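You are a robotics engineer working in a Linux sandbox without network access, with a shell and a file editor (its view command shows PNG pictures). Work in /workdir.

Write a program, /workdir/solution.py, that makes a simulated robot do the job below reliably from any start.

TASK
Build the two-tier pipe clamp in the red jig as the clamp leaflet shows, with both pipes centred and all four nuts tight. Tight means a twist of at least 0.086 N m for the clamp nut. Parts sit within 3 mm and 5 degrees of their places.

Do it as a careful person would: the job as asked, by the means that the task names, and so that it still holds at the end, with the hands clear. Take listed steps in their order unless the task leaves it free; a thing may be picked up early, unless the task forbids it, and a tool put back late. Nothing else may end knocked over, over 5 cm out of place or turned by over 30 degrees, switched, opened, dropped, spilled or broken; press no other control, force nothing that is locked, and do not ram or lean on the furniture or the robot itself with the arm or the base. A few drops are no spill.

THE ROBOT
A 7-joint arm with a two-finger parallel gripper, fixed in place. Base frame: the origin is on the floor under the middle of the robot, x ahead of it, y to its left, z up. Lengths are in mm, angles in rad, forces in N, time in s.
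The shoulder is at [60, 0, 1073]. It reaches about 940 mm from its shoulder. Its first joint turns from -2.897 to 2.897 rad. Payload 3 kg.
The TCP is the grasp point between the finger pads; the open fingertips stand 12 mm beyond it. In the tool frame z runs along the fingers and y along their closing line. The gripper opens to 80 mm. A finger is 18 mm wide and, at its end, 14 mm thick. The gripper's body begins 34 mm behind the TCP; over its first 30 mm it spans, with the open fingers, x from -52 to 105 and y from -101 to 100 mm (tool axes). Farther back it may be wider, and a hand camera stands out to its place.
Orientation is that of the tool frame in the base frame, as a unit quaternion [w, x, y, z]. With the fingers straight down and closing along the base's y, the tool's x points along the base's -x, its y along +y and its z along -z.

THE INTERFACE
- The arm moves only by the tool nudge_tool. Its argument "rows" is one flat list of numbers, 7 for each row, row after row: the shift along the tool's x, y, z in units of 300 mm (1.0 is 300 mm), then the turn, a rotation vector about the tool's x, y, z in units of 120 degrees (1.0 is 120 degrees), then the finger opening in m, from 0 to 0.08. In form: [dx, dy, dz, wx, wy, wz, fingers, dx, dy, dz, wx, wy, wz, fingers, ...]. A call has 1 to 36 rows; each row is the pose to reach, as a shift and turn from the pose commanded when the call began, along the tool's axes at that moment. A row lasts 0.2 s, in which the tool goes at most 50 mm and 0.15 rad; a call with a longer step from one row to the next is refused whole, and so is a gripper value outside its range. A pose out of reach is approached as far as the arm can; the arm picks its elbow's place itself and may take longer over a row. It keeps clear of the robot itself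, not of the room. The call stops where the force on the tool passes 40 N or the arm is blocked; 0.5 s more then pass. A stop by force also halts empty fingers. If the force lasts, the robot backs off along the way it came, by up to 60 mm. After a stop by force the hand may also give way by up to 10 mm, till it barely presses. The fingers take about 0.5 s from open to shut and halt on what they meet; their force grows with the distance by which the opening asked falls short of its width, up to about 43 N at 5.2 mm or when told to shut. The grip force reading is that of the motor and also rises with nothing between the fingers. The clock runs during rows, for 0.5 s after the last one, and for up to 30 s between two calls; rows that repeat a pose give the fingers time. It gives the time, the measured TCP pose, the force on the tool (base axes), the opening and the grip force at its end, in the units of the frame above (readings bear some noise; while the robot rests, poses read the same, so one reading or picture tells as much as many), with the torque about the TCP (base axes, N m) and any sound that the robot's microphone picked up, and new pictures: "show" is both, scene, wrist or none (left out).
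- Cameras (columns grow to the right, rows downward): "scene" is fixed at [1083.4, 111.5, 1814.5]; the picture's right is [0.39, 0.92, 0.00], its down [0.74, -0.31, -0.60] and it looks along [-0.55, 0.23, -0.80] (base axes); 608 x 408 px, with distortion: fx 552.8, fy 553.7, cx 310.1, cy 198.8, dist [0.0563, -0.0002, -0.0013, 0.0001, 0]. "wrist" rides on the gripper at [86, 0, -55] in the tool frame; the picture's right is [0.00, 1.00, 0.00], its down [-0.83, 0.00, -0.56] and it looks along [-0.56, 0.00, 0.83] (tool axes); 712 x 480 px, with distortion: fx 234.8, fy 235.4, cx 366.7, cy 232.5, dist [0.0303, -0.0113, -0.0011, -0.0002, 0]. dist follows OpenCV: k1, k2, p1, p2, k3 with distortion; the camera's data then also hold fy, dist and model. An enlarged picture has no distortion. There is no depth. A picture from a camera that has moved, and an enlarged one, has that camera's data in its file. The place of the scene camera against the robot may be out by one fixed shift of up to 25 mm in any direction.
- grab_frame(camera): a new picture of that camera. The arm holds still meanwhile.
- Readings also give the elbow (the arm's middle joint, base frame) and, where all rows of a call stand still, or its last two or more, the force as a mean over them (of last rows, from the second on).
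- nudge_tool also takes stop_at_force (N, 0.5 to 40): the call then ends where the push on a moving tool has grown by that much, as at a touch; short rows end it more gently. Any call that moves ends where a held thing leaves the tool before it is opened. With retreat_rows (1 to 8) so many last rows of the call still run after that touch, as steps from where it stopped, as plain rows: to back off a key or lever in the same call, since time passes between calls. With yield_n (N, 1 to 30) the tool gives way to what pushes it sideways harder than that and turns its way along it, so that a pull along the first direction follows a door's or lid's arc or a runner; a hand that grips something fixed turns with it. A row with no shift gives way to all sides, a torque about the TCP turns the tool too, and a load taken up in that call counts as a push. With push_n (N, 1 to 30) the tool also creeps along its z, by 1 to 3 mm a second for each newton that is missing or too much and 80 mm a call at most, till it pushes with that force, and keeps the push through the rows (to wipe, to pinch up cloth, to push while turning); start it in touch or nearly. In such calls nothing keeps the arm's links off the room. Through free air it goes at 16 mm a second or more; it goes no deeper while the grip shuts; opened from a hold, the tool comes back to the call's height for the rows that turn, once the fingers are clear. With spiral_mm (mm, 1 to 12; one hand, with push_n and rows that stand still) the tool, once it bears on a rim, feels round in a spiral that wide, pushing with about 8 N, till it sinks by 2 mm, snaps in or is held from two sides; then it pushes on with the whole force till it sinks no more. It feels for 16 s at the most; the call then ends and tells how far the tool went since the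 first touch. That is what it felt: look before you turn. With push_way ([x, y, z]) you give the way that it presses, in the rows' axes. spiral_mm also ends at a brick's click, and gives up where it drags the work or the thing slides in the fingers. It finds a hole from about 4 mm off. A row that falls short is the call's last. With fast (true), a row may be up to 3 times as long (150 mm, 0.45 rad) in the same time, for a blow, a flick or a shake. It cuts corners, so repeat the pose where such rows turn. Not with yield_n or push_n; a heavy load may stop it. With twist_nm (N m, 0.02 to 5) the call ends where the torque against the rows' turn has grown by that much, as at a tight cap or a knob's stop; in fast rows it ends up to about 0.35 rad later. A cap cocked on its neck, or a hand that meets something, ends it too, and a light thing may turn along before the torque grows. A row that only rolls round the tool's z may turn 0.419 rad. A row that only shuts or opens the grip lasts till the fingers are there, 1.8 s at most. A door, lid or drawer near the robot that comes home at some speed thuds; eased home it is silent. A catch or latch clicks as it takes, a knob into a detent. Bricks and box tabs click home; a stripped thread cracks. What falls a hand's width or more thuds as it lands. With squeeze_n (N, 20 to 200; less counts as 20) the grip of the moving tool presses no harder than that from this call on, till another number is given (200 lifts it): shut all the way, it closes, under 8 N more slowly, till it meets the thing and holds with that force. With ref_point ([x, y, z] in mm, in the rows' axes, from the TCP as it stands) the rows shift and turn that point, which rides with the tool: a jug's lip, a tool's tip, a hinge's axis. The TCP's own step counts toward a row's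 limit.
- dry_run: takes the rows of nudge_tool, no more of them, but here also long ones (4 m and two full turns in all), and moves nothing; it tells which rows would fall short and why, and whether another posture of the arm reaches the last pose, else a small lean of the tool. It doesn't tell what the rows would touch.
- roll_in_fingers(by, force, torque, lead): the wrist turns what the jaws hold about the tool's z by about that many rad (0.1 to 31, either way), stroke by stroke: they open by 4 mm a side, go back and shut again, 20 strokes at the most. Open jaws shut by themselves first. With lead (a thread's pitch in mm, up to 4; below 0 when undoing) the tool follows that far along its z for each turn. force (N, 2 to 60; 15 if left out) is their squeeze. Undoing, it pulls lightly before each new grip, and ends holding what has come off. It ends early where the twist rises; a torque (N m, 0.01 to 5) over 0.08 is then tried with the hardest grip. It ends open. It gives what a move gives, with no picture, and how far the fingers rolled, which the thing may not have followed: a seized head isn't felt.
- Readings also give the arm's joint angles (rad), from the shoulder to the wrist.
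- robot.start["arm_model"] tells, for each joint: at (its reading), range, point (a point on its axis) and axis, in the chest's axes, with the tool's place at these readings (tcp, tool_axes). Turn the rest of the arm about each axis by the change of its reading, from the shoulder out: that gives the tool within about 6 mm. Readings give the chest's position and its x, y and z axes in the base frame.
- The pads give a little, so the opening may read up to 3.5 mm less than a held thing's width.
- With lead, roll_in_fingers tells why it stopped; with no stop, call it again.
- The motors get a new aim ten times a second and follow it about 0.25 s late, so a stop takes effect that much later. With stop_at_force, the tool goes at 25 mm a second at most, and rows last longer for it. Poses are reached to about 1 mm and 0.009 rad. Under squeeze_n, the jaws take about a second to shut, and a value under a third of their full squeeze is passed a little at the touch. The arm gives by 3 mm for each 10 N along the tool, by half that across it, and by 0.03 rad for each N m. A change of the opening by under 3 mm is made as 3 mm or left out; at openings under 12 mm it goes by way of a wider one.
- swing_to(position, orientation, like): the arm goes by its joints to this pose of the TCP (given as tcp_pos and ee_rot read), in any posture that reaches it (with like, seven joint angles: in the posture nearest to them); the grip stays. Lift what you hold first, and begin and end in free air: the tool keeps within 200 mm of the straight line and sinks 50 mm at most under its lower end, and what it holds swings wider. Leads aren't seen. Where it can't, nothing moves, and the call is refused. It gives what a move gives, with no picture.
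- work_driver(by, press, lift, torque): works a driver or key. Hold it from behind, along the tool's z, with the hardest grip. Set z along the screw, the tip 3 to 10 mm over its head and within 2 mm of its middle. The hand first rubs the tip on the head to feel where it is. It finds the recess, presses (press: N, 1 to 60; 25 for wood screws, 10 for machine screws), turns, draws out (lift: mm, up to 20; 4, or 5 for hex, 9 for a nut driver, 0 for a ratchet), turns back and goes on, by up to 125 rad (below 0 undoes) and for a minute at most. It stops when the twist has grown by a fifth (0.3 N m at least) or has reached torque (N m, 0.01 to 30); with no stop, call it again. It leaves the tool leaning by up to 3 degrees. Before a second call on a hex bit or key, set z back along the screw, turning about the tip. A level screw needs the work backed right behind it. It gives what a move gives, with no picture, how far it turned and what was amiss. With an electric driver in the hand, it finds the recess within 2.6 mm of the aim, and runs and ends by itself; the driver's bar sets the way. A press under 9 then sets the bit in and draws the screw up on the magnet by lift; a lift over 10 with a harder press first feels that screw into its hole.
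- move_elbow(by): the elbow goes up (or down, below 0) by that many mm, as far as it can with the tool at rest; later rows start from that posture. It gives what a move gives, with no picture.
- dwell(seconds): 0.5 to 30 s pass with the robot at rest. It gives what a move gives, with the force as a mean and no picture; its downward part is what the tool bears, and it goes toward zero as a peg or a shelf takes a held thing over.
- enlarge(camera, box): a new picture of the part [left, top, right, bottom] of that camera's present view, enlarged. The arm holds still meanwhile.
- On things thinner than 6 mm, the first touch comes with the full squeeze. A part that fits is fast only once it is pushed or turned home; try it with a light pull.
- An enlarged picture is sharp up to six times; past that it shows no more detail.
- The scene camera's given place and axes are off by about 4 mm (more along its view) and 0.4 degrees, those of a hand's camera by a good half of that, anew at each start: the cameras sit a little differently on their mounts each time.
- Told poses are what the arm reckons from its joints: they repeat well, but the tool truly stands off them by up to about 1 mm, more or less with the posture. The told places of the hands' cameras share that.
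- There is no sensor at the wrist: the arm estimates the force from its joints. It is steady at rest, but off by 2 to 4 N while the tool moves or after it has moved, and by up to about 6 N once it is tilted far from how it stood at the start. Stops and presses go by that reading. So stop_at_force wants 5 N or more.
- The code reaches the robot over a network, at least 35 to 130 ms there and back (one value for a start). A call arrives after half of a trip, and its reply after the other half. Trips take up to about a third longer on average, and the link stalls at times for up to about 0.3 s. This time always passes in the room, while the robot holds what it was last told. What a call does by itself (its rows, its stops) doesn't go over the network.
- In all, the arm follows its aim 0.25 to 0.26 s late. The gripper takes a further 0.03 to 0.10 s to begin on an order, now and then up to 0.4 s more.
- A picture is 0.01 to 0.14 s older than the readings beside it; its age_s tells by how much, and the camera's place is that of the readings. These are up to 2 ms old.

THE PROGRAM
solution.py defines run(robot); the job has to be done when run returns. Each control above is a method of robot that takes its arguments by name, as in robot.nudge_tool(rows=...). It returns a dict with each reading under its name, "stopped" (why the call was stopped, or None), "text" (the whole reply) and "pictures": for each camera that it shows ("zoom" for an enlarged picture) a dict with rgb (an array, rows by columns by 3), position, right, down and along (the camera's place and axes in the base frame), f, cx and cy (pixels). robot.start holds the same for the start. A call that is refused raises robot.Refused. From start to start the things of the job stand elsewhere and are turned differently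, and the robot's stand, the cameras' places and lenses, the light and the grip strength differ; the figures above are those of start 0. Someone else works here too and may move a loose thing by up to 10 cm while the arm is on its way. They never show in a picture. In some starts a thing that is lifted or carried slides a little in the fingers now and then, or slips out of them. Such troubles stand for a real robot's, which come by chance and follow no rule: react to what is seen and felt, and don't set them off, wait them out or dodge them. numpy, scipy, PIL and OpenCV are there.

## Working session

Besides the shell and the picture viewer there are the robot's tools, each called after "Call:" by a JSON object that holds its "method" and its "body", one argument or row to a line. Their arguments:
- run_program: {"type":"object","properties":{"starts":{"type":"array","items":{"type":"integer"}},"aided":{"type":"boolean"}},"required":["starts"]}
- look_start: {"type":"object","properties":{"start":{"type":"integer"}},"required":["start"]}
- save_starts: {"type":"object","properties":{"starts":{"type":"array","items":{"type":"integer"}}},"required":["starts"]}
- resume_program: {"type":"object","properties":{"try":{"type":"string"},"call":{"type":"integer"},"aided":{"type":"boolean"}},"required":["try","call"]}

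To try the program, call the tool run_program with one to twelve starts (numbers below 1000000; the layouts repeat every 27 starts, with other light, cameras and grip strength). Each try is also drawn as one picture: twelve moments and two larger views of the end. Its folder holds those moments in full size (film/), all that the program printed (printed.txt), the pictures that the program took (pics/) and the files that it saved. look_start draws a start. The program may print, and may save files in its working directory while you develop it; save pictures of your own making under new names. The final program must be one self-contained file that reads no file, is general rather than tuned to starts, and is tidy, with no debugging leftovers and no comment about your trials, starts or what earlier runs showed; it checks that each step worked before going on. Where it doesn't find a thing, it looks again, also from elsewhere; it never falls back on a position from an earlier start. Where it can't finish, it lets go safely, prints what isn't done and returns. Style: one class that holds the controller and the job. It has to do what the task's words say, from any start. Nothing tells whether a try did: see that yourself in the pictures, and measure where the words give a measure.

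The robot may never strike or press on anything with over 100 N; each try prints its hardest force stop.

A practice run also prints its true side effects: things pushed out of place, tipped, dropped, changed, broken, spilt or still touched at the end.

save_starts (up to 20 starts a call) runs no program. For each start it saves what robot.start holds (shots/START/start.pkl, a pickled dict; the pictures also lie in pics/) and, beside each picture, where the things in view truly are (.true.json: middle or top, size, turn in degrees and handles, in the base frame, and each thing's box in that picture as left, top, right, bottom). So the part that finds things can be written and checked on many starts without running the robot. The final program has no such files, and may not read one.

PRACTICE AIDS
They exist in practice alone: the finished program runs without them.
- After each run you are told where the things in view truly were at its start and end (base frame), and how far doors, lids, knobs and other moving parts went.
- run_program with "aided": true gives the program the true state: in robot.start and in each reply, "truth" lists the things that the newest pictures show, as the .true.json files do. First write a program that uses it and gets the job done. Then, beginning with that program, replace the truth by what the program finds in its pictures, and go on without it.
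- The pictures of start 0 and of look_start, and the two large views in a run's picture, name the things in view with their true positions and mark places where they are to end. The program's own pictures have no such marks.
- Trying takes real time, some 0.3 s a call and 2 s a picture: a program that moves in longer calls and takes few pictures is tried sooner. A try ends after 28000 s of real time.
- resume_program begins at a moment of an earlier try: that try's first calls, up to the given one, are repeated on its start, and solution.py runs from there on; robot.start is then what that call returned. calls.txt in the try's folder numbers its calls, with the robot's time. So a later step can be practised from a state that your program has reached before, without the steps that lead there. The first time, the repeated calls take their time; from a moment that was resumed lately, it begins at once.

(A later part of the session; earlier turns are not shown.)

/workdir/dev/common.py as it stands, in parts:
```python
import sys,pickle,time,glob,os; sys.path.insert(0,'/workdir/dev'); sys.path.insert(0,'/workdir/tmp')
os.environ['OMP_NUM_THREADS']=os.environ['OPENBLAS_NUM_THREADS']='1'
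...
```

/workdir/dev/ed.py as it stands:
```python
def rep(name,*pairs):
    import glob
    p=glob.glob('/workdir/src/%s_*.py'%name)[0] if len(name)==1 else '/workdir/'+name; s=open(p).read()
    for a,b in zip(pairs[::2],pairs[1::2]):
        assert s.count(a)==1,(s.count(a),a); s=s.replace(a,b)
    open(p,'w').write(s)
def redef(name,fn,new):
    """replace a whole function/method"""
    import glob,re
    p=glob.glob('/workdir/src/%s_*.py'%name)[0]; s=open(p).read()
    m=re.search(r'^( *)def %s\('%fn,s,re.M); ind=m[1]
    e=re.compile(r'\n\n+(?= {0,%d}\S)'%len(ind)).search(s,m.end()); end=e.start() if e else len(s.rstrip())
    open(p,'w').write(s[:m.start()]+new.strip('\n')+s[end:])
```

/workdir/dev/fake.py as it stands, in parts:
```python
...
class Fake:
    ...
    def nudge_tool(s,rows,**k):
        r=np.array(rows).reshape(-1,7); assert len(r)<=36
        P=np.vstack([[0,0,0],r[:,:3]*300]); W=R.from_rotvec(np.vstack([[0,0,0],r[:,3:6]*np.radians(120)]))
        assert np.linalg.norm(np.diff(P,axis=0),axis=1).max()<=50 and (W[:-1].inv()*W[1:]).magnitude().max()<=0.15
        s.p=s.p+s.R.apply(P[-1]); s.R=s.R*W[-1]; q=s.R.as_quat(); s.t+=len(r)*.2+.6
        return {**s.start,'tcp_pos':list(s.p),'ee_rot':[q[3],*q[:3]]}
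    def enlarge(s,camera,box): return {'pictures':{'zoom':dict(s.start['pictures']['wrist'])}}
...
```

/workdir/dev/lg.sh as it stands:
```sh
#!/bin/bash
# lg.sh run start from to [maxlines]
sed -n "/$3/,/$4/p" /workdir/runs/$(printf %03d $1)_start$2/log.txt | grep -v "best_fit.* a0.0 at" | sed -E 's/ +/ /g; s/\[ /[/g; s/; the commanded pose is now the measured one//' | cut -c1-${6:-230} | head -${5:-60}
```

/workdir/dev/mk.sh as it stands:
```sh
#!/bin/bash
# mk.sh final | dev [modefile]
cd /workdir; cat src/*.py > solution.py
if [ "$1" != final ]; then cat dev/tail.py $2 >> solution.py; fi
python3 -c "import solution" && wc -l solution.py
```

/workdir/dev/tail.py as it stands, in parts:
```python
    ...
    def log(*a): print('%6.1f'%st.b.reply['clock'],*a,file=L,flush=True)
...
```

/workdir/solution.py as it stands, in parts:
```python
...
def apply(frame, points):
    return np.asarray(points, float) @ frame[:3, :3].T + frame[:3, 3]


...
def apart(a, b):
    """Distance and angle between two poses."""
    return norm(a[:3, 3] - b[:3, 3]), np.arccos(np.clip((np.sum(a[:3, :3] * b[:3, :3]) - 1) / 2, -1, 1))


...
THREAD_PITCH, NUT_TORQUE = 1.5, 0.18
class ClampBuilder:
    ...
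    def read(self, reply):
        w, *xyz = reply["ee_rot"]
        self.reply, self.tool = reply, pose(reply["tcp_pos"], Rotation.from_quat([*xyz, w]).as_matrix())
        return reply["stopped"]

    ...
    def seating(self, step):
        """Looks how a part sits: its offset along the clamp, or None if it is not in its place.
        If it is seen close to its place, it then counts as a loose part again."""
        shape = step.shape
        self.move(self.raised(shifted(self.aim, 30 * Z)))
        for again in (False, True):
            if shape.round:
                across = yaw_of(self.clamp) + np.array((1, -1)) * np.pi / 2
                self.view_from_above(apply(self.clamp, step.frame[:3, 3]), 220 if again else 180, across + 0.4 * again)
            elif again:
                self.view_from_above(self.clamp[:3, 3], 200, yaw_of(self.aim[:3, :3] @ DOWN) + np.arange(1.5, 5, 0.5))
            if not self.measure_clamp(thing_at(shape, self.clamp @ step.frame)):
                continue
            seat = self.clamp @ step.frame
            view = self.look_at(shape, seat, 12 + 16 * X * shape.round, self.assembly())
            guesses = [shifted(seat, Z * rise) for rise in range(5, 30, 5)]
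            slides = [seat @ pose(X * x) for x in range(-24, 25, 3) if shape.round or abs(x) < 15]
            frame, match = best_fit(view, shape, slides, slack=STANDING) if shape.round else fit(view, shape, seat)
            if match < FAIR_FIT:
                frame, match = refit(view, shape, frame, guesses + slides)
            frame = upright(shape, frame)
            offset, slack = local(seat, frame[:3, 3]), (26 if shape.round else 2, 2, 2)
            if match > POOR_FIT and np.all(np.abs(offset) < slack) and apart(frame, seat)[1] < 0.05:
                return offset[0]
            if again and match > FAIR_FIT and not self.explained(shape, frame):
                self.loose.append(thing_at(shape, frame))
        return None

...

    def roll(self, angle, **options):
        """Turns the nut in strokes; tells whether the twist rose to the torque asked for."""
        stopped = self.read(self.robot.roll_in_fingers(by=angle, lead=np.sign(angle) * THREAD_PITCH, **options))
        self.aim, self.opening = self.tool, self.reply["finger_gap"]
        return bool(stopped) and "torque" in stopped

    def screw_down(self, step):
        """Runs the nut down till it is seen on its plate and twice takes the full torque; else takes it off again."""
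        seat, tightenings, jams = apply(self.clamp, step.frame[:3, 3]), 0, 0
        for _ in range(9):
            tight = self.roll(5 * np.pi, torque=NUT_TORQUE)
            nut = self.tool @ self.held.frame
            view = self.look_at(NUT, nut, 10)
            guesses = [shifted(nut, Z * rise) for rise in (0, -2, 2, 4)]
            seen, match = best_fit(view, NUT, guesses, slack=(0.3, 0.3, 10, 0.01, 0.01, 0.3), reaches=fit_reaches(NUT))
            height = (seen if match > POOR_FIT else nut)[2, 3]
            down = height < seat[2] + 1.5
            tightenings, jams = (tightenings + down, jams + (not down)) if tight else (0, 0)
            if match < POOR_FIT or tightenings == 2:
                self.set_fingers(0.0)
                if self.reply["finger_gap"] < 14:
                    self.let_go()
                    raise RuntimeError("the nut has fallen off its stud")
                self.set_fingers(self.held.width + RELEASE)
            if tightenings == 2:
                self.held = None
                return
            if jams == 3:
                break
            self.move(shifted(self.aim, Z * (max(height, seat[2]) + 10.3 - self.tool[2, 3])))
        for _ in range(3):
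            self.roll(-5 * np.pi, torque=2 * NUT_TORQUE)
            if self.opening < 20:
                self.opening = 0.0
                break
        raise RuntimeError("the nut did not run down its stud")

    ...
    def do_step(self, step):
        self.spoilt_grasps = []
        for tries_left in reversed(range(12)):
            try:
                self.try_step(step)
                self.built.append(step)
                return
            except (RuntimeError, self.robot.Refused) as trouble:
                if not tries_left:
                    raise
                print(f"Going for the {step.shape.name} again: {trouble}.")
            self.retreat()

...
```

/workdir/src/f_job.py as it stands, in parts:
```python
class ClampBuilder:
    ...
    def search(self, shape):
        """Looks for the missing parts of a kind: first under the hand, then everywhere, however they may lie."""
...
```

```bash
cd /workdir; dev/lg.sh 26 121 "DONE 15 " "DONE 16 " 200 210 | grep -v "DRY\|before dwell" | sed -E "s/\{'by': ([-0-9]+)[^}]*\}/\1/" | head -75
```

```text
 448.5 DONE 15 silver cover plate cpu 1.8 real 776
 448.5 grasp nut [280.8 10.3 8. ] y48.0 t0.0 grip [0. -0. 10.5] y-90.0 t180.0 w 17 awk 1.1 strain 0.0 lean 0.00 cost 3.3 wt 0.2 cpu 0.2
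 452.6 v139 settle nut m0.93 d [1.1 0.4 0.7] a0.0 at [612.5 356.4 752.6] y0.5 t0.0
 452.6 grasp nut [281.2 11.5 8.5] y48.0 t0.0 grip [-0. 0. 10.5] y-90.0 t180.0 w 17 awk 1.1 strain 0.0 lean 0.00 cost 2.2 wt 0.2 cpu 0.1
 457.4 felt short 0.0 F [0.4, 0.0, 1.0]
 459.7 taken gap 15.9 q [0.9 0.6 -0.4 1.8 0.3 0.8 -1.2]
 459.7 v140 fit nut m0.85 d [1. -0.1 0. ] a0.2 at [1.1 -0.1 10.5] y-90.2 t179.7
 462.5 v141 fit nut m0.76 d [-0.4 0. 1.8] a0.4 at [0.7 -0.1 12.3] y-90.0 t179.7
 462.5 v142 fit stud plate m0.63 d [-0.1 0.4 -0.4] a0.0 at [414.8 557.8 814. ] y132.8 t0.0
 462.5 set down [-182. -56. 9.5] y150.0 t0.0 cpu 0.1
 466.5 felt short 0.0 F [1.8, -0.2, 0.2]
 467.4 SETBACK RuntimeError('the nut could not be fitted as it was held')
 469.5 grasp nut [-182. -55.8 8.5] y149.7 t0.0 grip [0. 0. 10.5] y-90.0 t180.0 w 17 awk 1.1 strain 0.0 lean 0.00 cost 2.2 wt 1.3 cpu 0.1
 471.6 v143 settle nut m0.91 d [0.4 0. 0.6] a0.4 at [250.6 652.9 752.9] y102.5 t0.0
 471.6 grasp nut [-182. -55.9 8.5] y150.1 t0.0 grip [0. 0. 10.5] y-90.0 t180.0 w 17 awk 1.1 strain 0.0 lean 0.00 cost 2.2 wt 1.3 cpu 0.1
 476.3 felt short 0.7 F [1.2, 0.3, 0.5]
 478.6 taken gap 15.9 q [1.3 0.6 0. 1.7 -0. 0.9 -2. ]
 478.6 v144 fit nut m0.66 d [0.3 -0.1 -0.3] a0.5 at [1. -0.1 9.8] y-90.0 t179.6
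 480.9 v145 fit nut m0.74 d [-0. -0.1 0.4] a0.1 at [1. -0.2 10.2] y-90.1 t179.6
 480.9 v146 fit stud plate m0.62 d [-0.1 0.1 -0.2] a0.0 at [414.7 557.9 813.8] y132.8 t0.0
 484.7 call nudge_tool {'stop_at_force': 6.0} -> stopped in row 2: the force on the tool changed by as much as was aske t 485.9 tcp [363.6, 579.5, 875.4] F [1.2, -1.2, 0.7] T [0.11, 0.13, -0.09] gap 15.9 q7 -1.
 485.9 felt short 2.1 F [1.2, -1.2, 0.7]
 485.9 lowered [-0.3 -0.3 7.5] y-60.2 t0.1 fall 0 F [1.2, -1.2, 0.7]
 485.9 call roll_in_fingers 15 -> t 535.6 tcp [364.3, 578.7, 870.4] F [0.8, -0.7, 1.1] T [-0.02, 0.01, -0.11] gap 26.7 q7 1.36
 485.9 TEXT ['fingers rolled: 15.708']
 535.6 v147 best_fit nut m0.75 d [0.5 0.1 1.5] a1.1 at [363.8 578.7 861.7] y-108.1 t0.6
 536.5 call roll_in_fingers 15 -> the twist at the wrist rose to the torque asked for t 601.3 tcp [365.1, 578.2, 866.9] F [1.3, 0.4, 0.1] T [-0.0
 536.5 TEXT ['fingers rolled: 13.945']
 601.3 v148 best_fit nut m0.72 d [-0.4 0.3 2.6] a0.6 at [365.1 577.3 859.4] y17.8 t0.7
 602.2 call roll_in_fingers 15 -> the twist at the wrist rose to the torque asked for t 613.5 tcp [365.0, 578.5, 869.8] F [2.0, -0.1, 0.2] T [-0.
 602.2 TEXT ['fingers rolled: 0.017']
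 613.5 v149 best_fit nut m0.72 d [-0.3 0.4 -0.5] a0.6 at [365. 577.7 859.1] y14.3 t0.6
 614.4 call roll_in_fingers 15 -> the twist at the wrist rose to the torque asked for t 625.6 tcp [365.2, 578.3, 869.8] F [0.9, -0.5, 0.1] T [0.0
 614.4 TEXT ['fingers rolled: 0.035']
 625.6 v150 best_fit nut m0.70 d [-0.2 0.2 -0.1] a0.5 at [365.3 577.3 859.5] y13.2 t0.9
 626.5 call roll_in_fingers 15 -> the twist at the wrist rose to the torque asked for t 637.6 tcp [365.2, 578.3, 869.9] F [1.8, -1.5, 0.8] T [0.1
 626.5 TEXT ['fingers rolled: 0.0']
 637.6 v151 best_fit nut m0.64 d [-0.4 0.2 0. ] a1.1 at [365.2 577.3 859.8] y12.9 t0.9
 637.6 call roll_in_fingers -15 -> t 701.6 tcp [364.0, 579.3, 876.9] F [1.4, -1.9, -1.4] T [0.25, -0.07, -0.06] gap 27.3 q7 -3.386
 637.6 TEXT ['fingers rolled: -15.708']
 701.6 call roll_in_fingers -15 -> t 765.7 tcp [365.0, 579.5, 878.0] F [1.3, -0.6, 0.1] T [0.11, 0.13, -0.03] gap 27.0 q7 -1.881
 701.6 TEXT ['fingers rolled: -8.657']
 765.7 call roll_in_fingers -15 -> it has come off its thread and is still held t 797.6 tcp [364.2, 580.2, 885.9] F [1.4, -0.3, -0.3] T [-0.05, 
 765.7 TEXT ['fingers rolled: -7.854']
 797.6 SETBACK RuntimeError('the nut did not run down its stud')
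 801.8 v152 fit nut m0.13 d [10. 0.5 -6.9] a9.2 at [11. 0.4 3.3] y-90.1 t170.9
 801.8 v152 best_fit nut m0.76 d [-11.5 -0.3 10.8] a10.1 at [-0.5 0.1 14.1] y-89.9 t178.5
 801.8 v153 fit stud plate m0.60 d [-0.7 -0.3 0.5] a0.1 at [414. 557.6 814.3] y133.0 t0.0
 801.8 set down [-154. -112. 9.5] y90.0 t0.0 cpu 0.0
 801.8 call nudge_tool {} -> stopped in row 6: the held thing left the tool; the commanded pose is t 804.6 tcp [230.2, 593.7, 896.8] F [2.4, -0.7, 1.3] T [0.05, 0.14, -0.09] gap 0.0 q7 -0.775
 801.8 SOUND ['heard: thud']
 804.6 SETBACK RuntimeError('stopped in row 6: the held thing left the tool')
 811.0 area v154 [-151.8 -110.5 -0. ]
 811.0 v155 settle nut m0.81 d [-0.5 -0.1 3.6] a0.3 at [266.7 587.9 753.8] y47.5 t0.0
 811.0 grasp nut [-122.8 -87.3 8.5] y95.0 t0.0 grip [0. 0. 10.5] y-90.0 t180.0 w 17 awk 1.1 strain 0.0 lean 0.00 cost 3.3 wt 0.4 cpu 0.2
 816.1 v156 settle nut m0.91 d [0.7 0.2 1. ] a0.0 at [267.5 588.1 753.2] y47.5 t0.0
 816.1 grasp nut [-123.3 -86.7 8.5] y95.0 t0.0 grip [0. 0. 10.5] y-90.0 t180.0 w 17 awk 1.1 strain 0.0 lean 0.00 cost 2.2 wt 0.4 cpu 0.1
 820.8 felt short 0.0 F [1.6, -0.5, 0.4]
 823.2 taken gap 16.2 q [0.7 0.5 0.6 1.9 -0.4 0.8 -0.9]
 823.2 v157 fit nut m0.68 d [0.9 -0.1 -0.9] a0.7 at [1.1 -0.1 9.7] y-90.0 t179.1
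 823.2 v157 best_fit nut m0.68 d [-0.5 0. 0.4] a0.7 at [0.6 -0. 10.1] y-90.3 t178.5
 825.2 v158 fit nut m0.75 d [0.5 -0. 0.3] a0.3 at [1.6 -0.1 10. ] y-89.9 t179.3
 825.2 v159 fit stud plate m0.63 d [0.4 0.2 -0.2] a0.0 at [414.4 557.8 814.1] y133.0 t0.0
 825.2 set down [-182. -56. 9.6] y150.0 t0.7 cpu 0.1
 829.1 felt short 0.0 F [1.9, -1.9, 1.1]
 830.0 SETBACK RuntimeError('the nut could not be fitted as it was held')
 832.1 grasp nut [-182.1 -55.7 8.5] y150.0 t0.0 grip [0. 0. 10.5] y-90.0 t180.0 w 17 awk 1.1 strain 0.0 lean 0.00 cost 2.2 wt 1.3 cpu 0.1
 834.2 v160 settle nut m0.92 d [-0.5 -0.1 1.1] a0.1 at [249.6 653. 753.4] y102.5 t0.0
 834.2 grasp nut [-182.9 -56.9 8.5] y150.0 t0.0 grip [0. 0. 10.5] y-90.0 t180.0 w 17 awk 1.1 strain 0.0 lean 0.00 cost 2.2 wt 1.3 cpu 0.1
 839.0 felt short 0.2 F [1.9, -0.3, 2.0]
 841.4 taken gap 15.9 q [0.7 0.7 0.7 1.7 -0.6 1. -1.8]
 841.4 v161 fit nut m0.69 d [1.3 0. -0. ] a0.3 at [1.4 0. 11.1] y-90.0 t179.7
 842.9 v162 fit nut m0.72 d [-0.5 0.2 0. ] a0.2 at [0.9 0.3 11.1] y-90.1 t179.6
 842.9 v163 fit stud plate m0.65 d [-0.1 -0.2 -0. ] a0.0 at [414.3 557.6 814.1] y133.0 t0.0
 844.9 call nudge_tool {'stop_at_force': 6.0} -> stopped in row 2: the force on the tool changed by as much as was aske t 846.1 tcp [363.0, 578.8, 877.1] F [1.3, -0.1, 1.6] T [-0.06, 0.13, -0.04] gap 15.9 q7 -1
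```

```bash
cd /workdir && dev/lg.sh 26 126 "DONE 13 " "DONE 14 " 200 210 | grep -v "DRY\|before dwell" | head -40
```

```text
 480.4 DONE 13 black half shell cpu 2.1 real 808
 480.4 grasp silver cover plate [135.9 -8.5 15.8] y-0.0 t0.0 grip [-6. 0. 6.] y0.0 t180.0 w 70 awk 0.6 strain 0.0 lean 0.00 cost 1.6 wt 1.4 cpu 0.1
 483.8 v164 settle silver cover plate m0.93 d [-0.2 -0.5 -0.3] a0.1 at [510.3 596.6 760.2] y-1.7 t0.0
 483.8 grasp silver cover plate [135.8 -9. 15.5] y0.1 t0.0 grip [-6. 0. 6.] y0.0 t180.0 w 70 awk 0.6 strain 0.0 lean 0.00 cost 1.6 wt 1.4 cpu 0.2
 488.2 felt short 0.0 F [1.0, 1.2, 0.0]
 489.7 call nudge_tool {} -> stopped in row 4: the held thing left the tool; the commanded pose is t 491.5 tcp [516.5, 596.3, 892.6] F [-0.5, 1.3, -2.3] T [-0.07, 0.14, -0.16] gap 0.0 q7 -2.199
 491.5 SETBACK RuntimeError('stopped in row 4: the held thing left the tool')
 498.1 area v165 [142. -9.1 0. ]
 498.1 v166 settle silver cover plate m0.93 d [-0.9 -2.6 10.2] a0.1 at [507.3 595.8 760.9] y175.4 t0.0
 498.1 v167 settle silver cover plate m0.91 d [-3.3 -2.5 10. ] a0.1 at [569.8 594.6 760.7] y-1.8 t0.0
 498.1 v168 settle silver cover plate m0.78 d [2.8 -5.2 6.6] a0.1 at [393.4 654. 757.3] y-1.5 t0.0
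 498.1 v169 settle silver cover plate m0.84 d [3.6 -3.3 7.6] a0.1 at [343.1 630.2 758.3] y88.3 t0.0
 498.1 v170 settle silver cover plate m0.00 d [0. 0. 0.] a21.5 at [390.5 629.4 750.7] y0.6 t0.0
 498.1 grasp silver cover plate [132.8 -9.9 16.2] y177.2 t0.0 grip [1.2 0. 5.9] y180.0 t168.5 w 70 awk 1.1 strain 0.0 lean 0.20 cost 3.0 wt 1.3 cpu 0.3
 505.4 v171 settle silver cover plate m0.91 d [0.4 0.6 0.1] a0.2 at [507.7 596.4 761. ] y175.6 t0.0
 505.4 grasp silver cover plate [133.2 -9.2 16.3] y177.4 t0.0 grip [1.2 0. 5.9] y-180.0 t168.5 w 70 awk 1.1 strain 0.0 lean 0.20 cost 1.7 wt 1.4 cpu 0.1
 510.5 felt short 0.4 F [0.6, 0.4, -1.2]
 512.0 call nudge_tool {} -> stopped in row 4: the held thing left the tool; the commanded pose is t 513.5 tcp [507.3, 596.7, 889.9] F [1.6, 1.2, -1.7] T [0.17, 0.42, -0.19] gap 0.0 q7 -2.22
 513.5 SETBACK RuntimeError('stopped in row 4: the held thing left the tool')
 520.1 area v172 [132.8 -9. 0. ]
 520.1 v173 settle silver cover plate m0.93 d [-3.5 -1.8 10. ] a0.1 at [569.6 594.8 760.7] y-1.7 t0.0
 520.1 v174 settle silver cover plate m0.92 d [-1.3 -1.9 10.3] a0.1 at [504.6 597.2 761. ] y2.3 t0.0
 520.1 v175 settle silver cover plate m0.24 d [-3.7 -1.3 10.1] a0.1 at [568.9 576.9 760.8] y-1.8 t0.0
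 520.1 v176 settle silver cover plate m0.98 d [3.4 -2.2 8. ] a0.1 at [349.6 630.1 758.7] y88.2 t0.0
 520.1 v177 settle silver cover plate m0.71 d [-3.5 5.8 -9.1] a0.1 at [392.2 662.3 741.6] y-1.5 t0.0
 520.1 grasp silver cover plate [130. -8.6 16.3] y4.1 t0.0 grip [-4.7 0. 7.1] y-0.0 t168.5 w 70 awk 1.7 strain 0.1 lean 0.20 cost 3.5 wt 1.5 cpu 0.5
 528.4 v178 settle silver cover plate m0.92 d [0.6 0.2 -0.3] a0.1 at [505.2 597.4 760.7] y2.3 t0.0
 528.4 grasp silver cover plate [130.6 -8.3 16. ] y4.1 t0.0 grip [-4.7 0. 7.1] y-0.0 t168.5 w 70 awk 1.7 strain 0.1 lean 0.20 cost 2.4 wt 1.5 cpu 0.2
 533.6 felt short 0.3 F [-0.3, 1.5, -0.7]
 536.6 taken gap 70.0 q [0.8 0.9 0.1 1.1 0.1 1.3 -2.3]
 536.6 v179 fit silver cover plate m0.82 d [0.1 -0.4 -0.3] a0.3 at [-4.8 -0.4 6.8] y0.1 t168.8
 539.4 v180 fit silver cover plate m0.84 d [-0. 0.4 -0.1] a0.3 at [-4.8 0. 6.7] y-0.1 t168.8
 539.4 v181 fit stud plate m0.67 d [-0.4 -0.8 -0.1] a0.1 at [374.8 609.7 815.4] y178.3 t0.0
 545.4 felt short 0.4 F [1.3, 1.7, -2.0]
 545.4 lowered [-0.1 0.1 5.8] y179.9 t0.3 fall 5.233333333333334 F [1.3, 1.7, -2.0]
 547.1 v182 fit stud plate m0.68 d [-0.2 0.1 -0. ] a0.0 at [374.6 609.9 815.4] y178.3 t0.0
 547.1 v183 fit silver cover plate m0.88 d [0.5 -0.3 -0.4] a0.4 at [325.1 611.1 851.5] y178.1 t0.4
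 547.1 seating -0.49049802153981337
 547.1 DONE 14 silver cover plate cpu 9.4 real 943
```

```bash
cd /workdir && cat > dev/margins.py <<'EOF'
import re,glob,sys,numpy as np,collections
np.set_printoptions(precision=2,suppress=True,linewidth=200)
V=lambda s:np.array(s.split(),float)
H=[];false=[];low=collections.defaultdict(list);seat=collections.defaultdict(list);cz=[];M=collections.defaultdict(list);tot=[]
LV={1:0,2:-33,3:-33,4:-23,5:-13,6:-13,7:-1,8:-1,9:9,10:9,11:17,12:25,13:25,14:36.5,15:36.5}
for f in sorted(glob.glob('runs/02[1-9]_*/log.txt')):
    z=None;tight=False;prev=False;last=None;rolled=0;ls=None
    for l in open(f):
        m=re.search(r'fit (.*?) m([\d.]+) d \[.*?\] a[\d.]+ at \[(.*?)\] y([-\d.]+) t([\d.]+)',l)
        if m:
            p=V(m[3])
            if m[1]=='stud plate' and p[2]>700 and float(m[2])>.28:
                if not(last and last[0]=='stud plate' and 'best_fit' in l): z=p[2];c=p;cy=float(m[4]);cz.append(z)
            last=(m[1],p,float(m[2]),float(m[4]),float(m[5]))
            if m[1]=='nut' and p[2]>800 and tight: H.append(p[2]-z-44); M['nut'].append(float(m[2]))
        if 'roll_in' in l: prev=tight; tight='torque asked' in l
        if 'fingers rolled' in l:
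            r=float(re.search(r'rolled: ([-\d.]+)',l)[1]); rolled+=r
            if prev and r>.3: false.append((f[5:18],round(rolled-r,1),r))
        if 'DONE' in l:
            n=int(l.split()[2])
            if n>15: tot.append(rolled)
            tight=False;rolled=0
            if ls is not None: low[min(n,16)].append(ls)
            if 1<n<16 and last[0]!='stud plate':
                seat[last[0]].append((last[1][2]-z-LV[n],(last[3]-cy+90)%180-90,min(last[4],180-last[4])));M[last[0]].append(last[2])
        if ' lowered' in l: ls=V(re.search(r'\[(.*?)\]',l)[1])[2]
q=lambda a:np.percentile(a,(0,2,50,98,100),axis=0).T
print('nut over seat',len(H),q(H)); print('more roll after tight',false); print('total rolled',q(tot)); print('clamp z',q(cz))
for k in (1,4,11,16): print('lowered',k,q(low[k]))
for k in seat: print(k,len(seat[k]),q(seat[k]).round(1).tolist())
for k in M: print(k,q(M[k]))
EOF
python3 dev/margins.py; grep -c "seating None" runs/02[1-6]_*/log.txt | grep -v ":0"
```

```text
nut over seat 204 [-1.3  -0.7  -0.1   0.79  2.  ]
more roll after tight [('021_start96/l', 30.2, 1.047), ('021_start96/l', 30.2, 3.595), ('021_start96/l', 30.2, 3.857), ('021_start97/l', 30.2, 3.037), ('021_start97/l', 30.1, 1.047), ('021_start99/l', 33.5, 1.065), ('025_start112/', 30.2, 1.1), ('025_start112/', 30.2, 9.372), ('025_start113/', 30.2, 1.065), ('025_start113/', 30.6, 1.065), ('025_start115/', 30.1, 2.112), ('025_start116/', 30.1, 1.065), ('025_start116/', 30.3, 1.047), ('025_start116/', 30.2, 1.1)]
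total rolled [27.61 29.16 30.19 34.12 39.53]
clamp z [813.3 813.9 815.  815.9 816.5]
lowered 1 [-2.7  -1.03  0.3   1.25  1.4 ]
lowered 4 [-0.6  -0.6   0.3   2.24  2.6 ]
lowered 11 [-0.7  -0.63  0.2   0.8   0.8 ]
lowered 16 [6.   6.68 7.3  8.   8.4 ]
green half shell 150 [[-1.4, -0.9, -0.3, 0.6, 1.0], [-1.7, -1.1, 0.0, 1.3, 1.7], [0.0, 0.1, 0.5, 1.0, 1.4]]
thick pipe 37 [[-1.5, -1.3, -1.0, -0.8, -0.7], [-0.5, -0.4, 0.0, 0.5, 0.5], [0.0, 0.0, 0.0, 0.0, 0.0]]
gold spacer plate 73 [[-1.7, -1.6, -0.6, 0.1, 0.5], [-1.9, -1.7, -0.1, 1.6, 1.8], [0.0, 0.1, 0.4, 0.9, 1.1]]
black half shell 142 [[-1.0, -0.9, -0.4, 0.4, 0.4], [-1.0, -0.8, 0.0, 0.8, 1.3], [0.1, 0.1, 0.4, 0.9, 1.7]]
thin pipe 35 [[-1.4, -1.3, -1.0, 0.2, 0.6], [-0.4, -0.4, 0.0, 0.4, 0.5], [0.0, 0.0, 0.0, 0.8, 0.9]]
silver cover plate 70 [[-1.1, -0.7, -0.2, 0.5, 0.5], [-1.1, -0.9, 0.0, 0.7, 0.8], [0.0, 0.0, 0.2, 0.6, 0.7]]
green half shell [0.63 0.72 0.82 0.89 0.91]
thick pipe [0.54 0.62 0.74 0.84 0.88]
gold spacer plate [0.81 0.82 0.89 0.93 0.94]
black half shell [0.6  0.65 0.76 0.85 0.87]
thin pipe [0.32 0.33 0.47 0.67 0.71]
silver cover plate [0.76 0.81 0.86 0.91 0.91]
nut [0.57 0.63 0.73 0.84 0.85]
runs/024_start102/log.txt:1
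runs/025_start114/log.txt:1
```

```bash
cd /workdir && grep -B9 -A3 "seating None" runs/025_start114/log.txt | sed -E 's/ +/ /g; s/\[ /[/g' | cut -c1-190; grep -B8 -A5 "rolled: 9.372" runs/025_start112/log.txt | sed -E "s/ +/ /g; s/\{'by': ([-0-9]+)[^}]*\}/\1/" | cut -c1-200;  grep -B3 -A5 "rolled: 3.595" runs/021_start96/log.txt | sed -E "s/ +/ /g; s/\{'by': ([-0-9]+)[^}]*\}/\1/" | cut -c1-200; grep -h SOUND runs/02*/log.txt | sed -E 's/^ *[0-9.]+ +//' | sort | uniq -c
```

```text
 462.7 call nudge_tool {} -> stopped in row 6: the held thing left the tool; the commanded pose is t 464.9 tcp [412.6, 561.7, 892.6] F [1.4, -2.7, -0.6] T [0.38, 0.09, -0.03] gap 27.0 q7 -1.
 464.9 SETBACK RuntimeError('stopped in row 6: the held thing left the tool; the commanded pose is now the measured one')
 467.7 v141 fit stud plate m0.63 d [-0. 0. -0.2] a0.1 at [450.7 527.9 814.7] y137.2 t0.0
 467.7 v141 best_fit stud plate m0.63 d [-0. 0. -0.] a0.0 at [450.7 527.9 814.7] y137.2 t0.0
 467.7 v142 fit silver cover plate m0.12 d [-2.3 1.4 -7.3] a0.9 at [411.7 563.2 843.8] y137.8 t0.7
 467.7 v142 fit silver cover plate m0.65 d [2.5 -2.3 0. ] a0.8 at [414.2 561. 843.8] y137.7 t0.2
 467.7 v142 best_fit silver cover plate m0.65 d [0. -0. 0.] a0.0 at [414.2 561. 843.8] y137.7 t0.2
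 471.7 v143 fit stud plate m0.79 d [-0.2 -0.4 -0.2] a0.1 at [450.5 527.5 814.5] y137.2 t0.1
 471.7 v144 fit silver cover plate m0.62 d [0.1 -0.8 -7.1] a1.8 at [413.9 560.6 843.8] y137.5 t1.8
 471.7 seating None
 474.6 area v145 [-3.4 -70. -0. ]
 474.6 v146 settle silver cover plate m0.79 d [0.1 -0.8 1.3] a0.0 at [372.1 596.8 751.4] y141.8 t0.0
 474.6 v147 settle silver cover plate m0.24 d [8.3 -7.7 -2.5] a14.0 at [258.9 487.5 759.1] y83.4 t73.3
1334.7 lowered [0.2 0.2 7.2] y179.8 t0.5 fall 0 F [-1.4, -0.8, 3.0]
1334.7 call roll_in_fingers 15 -> t 1383.7 tcp [152.6, 611.8, 873.4] F [-0.5, -0.1, 3.0] T [-0.08, -0.08, -0.07] gap 26.5 q7 0.852
1334.7 TEXT ['fingers rolled: 15.708']
1383.7 v201 best_fit nut m0.67 d [-0.5 -0.4 -0.5] a1.9 at [152.1 611. 862.2] y5.0 t0.1
1384.8 call roll_in_fingers 15 -> the twist at the wrist rose to the torque asked for t 1447.8 tcp [152.3, 611.0, 869.7] F [-0.3, 0.2, 1.6] T [-0.12, 0.13, 0.09] gap 26.5 q7 -1.042
1384.8 TEXT ['fingers rolled: 14.451']
1447.8 v202 best_fit nut m0.74 d [ 0.1 0.2 -0.5] a2.2 at [152.4 611.3 858.4] y124.9 t0.3
1448.8 call roll_in_fingers 15 -> the twist at the wrist rose to the torque asked for t 1491.6 tcp [152.2, 611.4, 869.4] F [0.2, -1.2, 2.5] T [-0.13, 0.03, 0.11] gap 27.4 q7 1.916
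1448.8 TEXT ['fingers rolled: 9.372']
1491.6 v203 best_fit nut m0.67 d [-0.1 0.4 0.1] a1.4 at [151.9 611.3 858.8] y-59.0 t0.4
1493.8 DONE 19 nut cpu 11.9 real 6489
 859.0 TEXT ['fingers rolled: 14.539']
 921.5 v176 best_fit nut m0.76 d [ 0.1 -0.2 -1. ] a1.9 at [353.8 539. 858.5] y3.4 t0.2
 922.4 call roll_in_fingers 15 -> the twist at the wrist rose to the torque asked for t 956.1 tcp [353.6, 539.2, 869.2] F [-0.2, 0.3, -1.5] T [0.3, 0.12, 0.06] gap 27.3 q7 0.552
 922.4 TEXT ['fingers rolled: 3.595']
 956.1 v177 best_fit nut m0.69 d [ 0.3 -0. -0.4] a2.0 at [353.4 539.1 858.6] y-58.2 t0.3
 958.3 DONE 18 nut cpu 2.2 real 3591
 958.3 grasp nut [356.4 11.6 -0.4] y-1.1 t0.0 grip [-4.1 0. 9.7] y32.1 t157.1 w 17 awk 3.1 strain 0.7 lean 0.40 cost 15.9 wt 2.1 cpu 0.2
 959.3 DRY would fall short: row 23, 24, 25, 26, 27, 28, 29, 30, 31 (row 23: the arm is stretched; short by 10.0 mm and 3.91 rad; another posture of the arm reaches the last pose)
 959.3 DRY would fall short: row 12, 13, 14, 15, 16, 17, 18, 19, 20 (row 12: joint 7 at its end (1 is at the shoulder); short by 0.0 mm and 0.541 rad; another posture of the arm reaches the last pose)
      2 SOUND ['heard: thud']
```

```bash
cd /workdir && python3 - <<'EOF'
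import sys; sys.path.insert(0,'/workdir/dev')
from ed import *
rep('f','down = height < seat[2] + 1.5','down = height < seat[2] + 3',
'(26 if shape.round else 2, 2, 2)','(26 if shape.round else 2.5, 2.5, 2.5)','apart(frame, seat)[1] < 0.05','apart(frame, seat)[1] < 0.06')
EOF
grep -n "roll_in" runs/026_start119/calls.txt | cut -c1-150 | head -4
cat > dev/exp4.py <<'EOF'
import numpy as np, cv2
def run(robot):
    st=dict(a=0.,n=0)
    def go(d,gap,n=3):
        r=robot.nudge_tool(rows=[0,0,0,0,0,d/np.radians(120),gap/1000]*n); st['a']+=d
        return r
    def sweep(name,d,k,gap,limit=9,ref=0):
        out=[]
        for _ in range(k):
            r=go(d,gap); out.append('%.2f:%.2f%s'%(st['a'],r['ft_torque'][2],'' if gap else '/%.1f'%r['finger_gap']))
            if 'heard' in r['text']: out.append('HEARD')
            if abs(r['ft_torque'][2]-ref)>limit: break
        print(name,' '.join(out)); return r['ft_torque'][2]
    def see():
        go(0,27,1); r=robot.enlarge(camera='wrist',box=[307,120,426,200]); st['n']+=1
        cv2.imwrite('n%d.png'%st['n'],r['pictures']['zoom']['rgb'][:,:,::-1])
        print('see',st['n'],[ {k:t[k] for k in t if k in('middle','turn','turned','turn_deg')} for t in r.get('truth',[]) if 'nut' in str(t.get('name',''))][:1] if isinstance(r.get('truth'),list) else '')
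    see()
    m=sweep('air-',-.03,4,27); p=sweep('air+',.03,3,27)
    go(0,0,1); sweep('on+',.015,14,0,.33,p); see()
    go(0,0,1); sweep('on-',-.05,16,0); see()
    go(0,0,1); sweep('on+',.04,24,0,.3,p); see()
EOF
cp dev/exp4.py solution.py
```

```text
456:456 462.9 s roll_in_fingers
459:459 524.5 s roll_in_fingers
462:462 536.1 s roll_in_fingers
485:485 604.7 s roll_in_fingers
```

Call:
{"method": "resume_program", "body": {
  "try": "026_start119",
  "call": 462,
  "aided": true
}}

```text
start 119: the program ran to its end; ended at 616 s after 72 calls; force stops 0; side effects: none; picture: runs/027_start119/film.png
truly, at the start (base frame, mm): red clamp jig middle [384.0, 426.0, 760.0], turned -7.0 degrees; stud plate middle [397.0, 535.0, 807.0], turned -7.0 degrees; green half shell middle [236.0, 333.0, 759.0], turned -7.0 degrees; green half shell middle [155.0, 562.0, 759.0], turned 171.0 degrees; thick steel pipe middle [370.0, 312.0, 761.0], turned -97.0 degrees; green half shell middle [117.0, 348.0, 759.0], turned -7.0 degrees; green half shell middle [249.0, 437.0, 759.0], turned -7.0 degrees; gold spacer plate middle [504.0, 300.0, 759.0], turned -7.0 degrees; gold spacer plate middle [564.0, 293.0, 759.0], turned -7.0 degrees; black half shell middle [137.0, 460.0, 757.0], turned -93.0 degrees; black half shell middle [94.0, 558.0, 753.0], turned -2.0 degrees; thin steel pipe middle [586.0, 512.0, 758.0], turned 83.0 degrees; black half shell middle [262.0, 542.0, 757.0], turned -7.0 degrees; black half shell middle [202.0, 549.0, 757.0], turned -7.0 degrees; silver cover plate middle [516.0, 400.0, 760.0], turned -7.0 degrees; silver cover plate middle [576.0, 392.0, 760.0], turned -7.0 degrees
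truly, at the end (base frame, mm): red clamp jig middle [384.0, 426.0, 760.0], turned -7.0 degrees; stud plate middle [383.0, 425.0, 815.0], turned -7.0 degrees; green half shell middle [333.0, 431.0, 782.0], turned -7.0 degrees; green half shell middle [432.0, 419.0, 782.0], turned 173.0 degrees; thick steel pipe middle [383.0, 425.0, 792.0], turned -96.0 degrees; green half shell middle [432.0, 419.0, 802.0], turned -7.0 degrees; green half shell middle [333.0, 431.0, 802.0], turned -7.0 degrees; gold spacer plate middle [333.0, 433.0, 814.0], turned -7.0 degrees; gold spacer plate middle [432.0, 419.0, 814.0], turned -6.0 degrees; black half shell middle [334.0, 432.0, 824.0], turned -7.0 degrees; black half shell middle [433.0, 420.0, 824.0], turned -7.0 degrees; thin steel pipe middle [383.0, 426.0, 832.0], turned 82.0 degrees; black half shell middle [333.0, 432.0, 840.0], turned -8.0 degrees; black half shell middle [433.0, 419.0, 840.0], turned -7.0 degrees; silver cover plate middle [334.0, 433.0, 851.0], turned -8.0 degrees; silver cover plate middle [433.0, 420.0, 851.0], turned -9.0 degrees
see 1 []
air- -0.03:0.15 -0.06:0.16 -0.09:0.14 -0.12:0.16
air+ -0.09:0.09 -0.06:0.10 -0.03:0.07
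on+ -0.01:0.18/16.2 0.00:0.16/16.2 0.01:0.25/16.6 0.03:0.22/16.6 0.04:0.21/16.6 0.06:0.23/16.6 0.07:0.20/16.6 0.09:0.23/16.9 0.10:0.26/16.9 0.12:0.24/16.9 0.14:0.23/16.9 0.15:0.27/17.3 0.17:0.29/17.3 0.18:0.27/17.3
see 2 []
on- 0.13:0.20/16.9 0.08:0.36/16.6 0.03:0.04/16.2 -0.02:0.00/16.6 -0.07:-0.06/16.6 -0.12:-0.09/16.6 -0.17:-0.14/16.6 -0.22:-0.03/16.6 -0.27:-0.07/16.6 -0.32:-0.08/16.6 -0.37:0.00/16.6 -0.42:-0.02/16.6 -0.47:0.02/16.6 -0.52:0.02/16.6 -0.57:0.00/16.6 -0.62:0.07/16.6
see 3 []
on+ -0.58:0.07/16.2 -0.54:0.06/16.2 -0.50:0.09/16.2 -0.46:0.11/16.2 -0.42:0.08/16.2 -0.38:0.11/16.2 -0.34:0.05/16.2 -0.30:0.08/16.2 -0.26:0.09/16.2 -0.22:0.14/16.2 -0.18:0.14/16.2 -0.14:0.13/16.2 -0.10:0.10/16.6 -0.06:0.17/16.6 -0.02:0.26/16.6 0.02:0.27/16.6 0.06:0.27/16.6 0.10:0.29/16.9 0.14:0.23/17.3 0.18:0.24/17.6 0.22:0.23/17.6 0.26:0.13/18.0 0.30:0.18/18.4 0.34:0.19/18.4
see 4 []
```

```bash
cd /workdir && python3 -c "
import cv2,numpy as np
cv2.imwrite('tmp/a.png',np.hstack([cv2.resize(cv2.imread('runs/027_start119/n%d.png'%i),None,fx=.55,fy=.55) for i in (1,2,3,4)]))"; grep -h "roll_in" runs/02[1-6]_*/log.txt | sed -E 's/.*-> (.*) t [0-9.]+ tcp.*/\1/' | sort | uniq -c; grep -rh "grip_force" runs/0{07,08,09,10,11}*/ --include=*.txt | head -3 | cut -c1-200
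```

```text
    108 
      7 it has come off its thread and is still held
    204 the twist at the wrist rose to the torque asked for
  STOP clock: 27.9 | tcp_pos: [376.1, 456.9, 769.9] | ee_rot: [0.001, 0.008, 1.0, -0.001] | wrist_force: [0.6, -1.2, 1.8] | ft_torque: [0.14, 0.19, 0.05] | finger_gap: 0.0 | grip_force: 21.7 | joint a
  STOP clock: 42.2 | tcp_pos: [368.7, 488.0, 778.2] | ee_rot: [-0.002, 0.008, 1.0, 0.001] | wrist_force: [1.4, -1.1, -3.7] | ft_torque: [0.22, 0.07, -0.04] | finger_gap: 59.8 | grip_force: 27.7 | join
  STOP clock: 49.3 | tcp_pos: [369.1, 486.5, 774.3] | ee_rot: [-0.004, 0.01, 1.0, -0.003] | wrist_force: [0.9, 0.4, -3.4] | mean force: [0.81, -1.46, 3.25] | ft_torque: [0.11, 0.25, -0.11] | finger_ga
```

View /workdir/tmp/a.png

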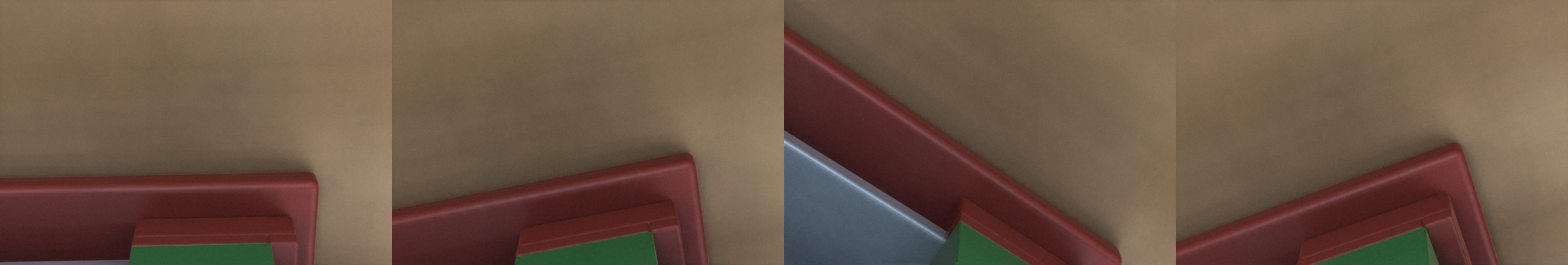

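```bash
cd /workdir && python3 - <<'EOF'
import sys; sys.path.insert(0,'/workdir/dev')
from ed import *
rep('f','''        """Turns the nut in strokes; tells whether the twist rose to the torque asked for."""
        stopped = self.read(self.robot.roll_in_fingers(by=angle, lead=np.sign(angle) * THREAD_PITCH, **options))
        self.aim, self.opening = self.tool, self.reply["finger_gap"]
        return bool(stopped) and "torque" in stopped
''','''        """Turns the nut in strokes; tells why it stopped early, if it did."""
        stopped = self.read(self.robot.roll_in_fingers(by=angle, lead=np.sign(angle) * THREAD_PITCH, torque=torque))
        self.aim, self.opening = self.tool, self.reply["finger_gap"]
        return stopped
''','def roll(self, angle, **options):','def roll(self, angle, torque):',
'''        """Runs the nut down till it is seen on its plate and twice takes the full torque; else takes it off again."""
        seat, tightenings, jams = apply(self.clamp, step.frame[:3, 3]), 0, 0
        for _ in range(9):
            tight = self.roll(5 * np.pi, torque=NUT_TORQUE)
''','''        """Runs the nut down till it is seen on its plate and twice withstands the full torque, or all that the
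        fingers can give. A nut that does not get there is taken off again."""
        seat, down, tightenings, jams = apply(self.clamp, step.frame[:3, 3]), False, 0, 0
        for _ in range(9):
            stopped = self.roll(5 * np.pi, NUT_TORQUE)
            tight = "torque" in stopped if stopped else down
''','self.roll(-5 * np.pi, torque=2 * NUT_TORQUE)','self.roll(-5 * np.pi, 2 * NUT_TORQUE)',
'''                print(f"Going for the {step.shape.name} again: {trouble}.")''','''                print(f"Going for the {step.shape.name} again: {str(trouble).split(';')[0]}.")''')
EOF
dev/mk.sh final; awk 'length>120' solution.py; grep -n "#" solution.py | grep -v "\-\-\-\-"; grep -n "open(\|pickle\|truth\|print" solution.py; md5sum solution.py
```

```text
1626 solution.py
339:# How freely a fit may shift (mm) and turn (rad) a pose along and about x, y and z.
800:# The blocks that some parts are laid out on or between: the offset along the part's x and the half sizes.
1341:                    footprint = hull(shape, tool @ grip) * (1, 1, 0) + Z * (spot[2] + 4)
1342:                    on_board = np.all(np.abs(local(self.board.frame, footprint)[:, :2]) < BOARD.half[:2] - 8)
1343:                    if on_board and gaps(footprint, things[1:]).min() > 5.5:
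1598:                print(f"Going for the {step.shape.name} again: {str(trouble).split(';')[0]}.")
1616:            print("The clamp is built and its four nuts are tight.")
1618:            print(f"Stopped: {trouble}. Not fitted: {', '.join(step.shape.name for step in STEPS[len(self.built):])}.")
1622:            print(f"The hand is not clear: {trouble}.")
c4cfd1f286ebd8f5f52a47eb3d30a7d8  solution.py
grep: warning: stray \ before -
grep: warning: stray \ before -
grep: warning: stray \ before -
```

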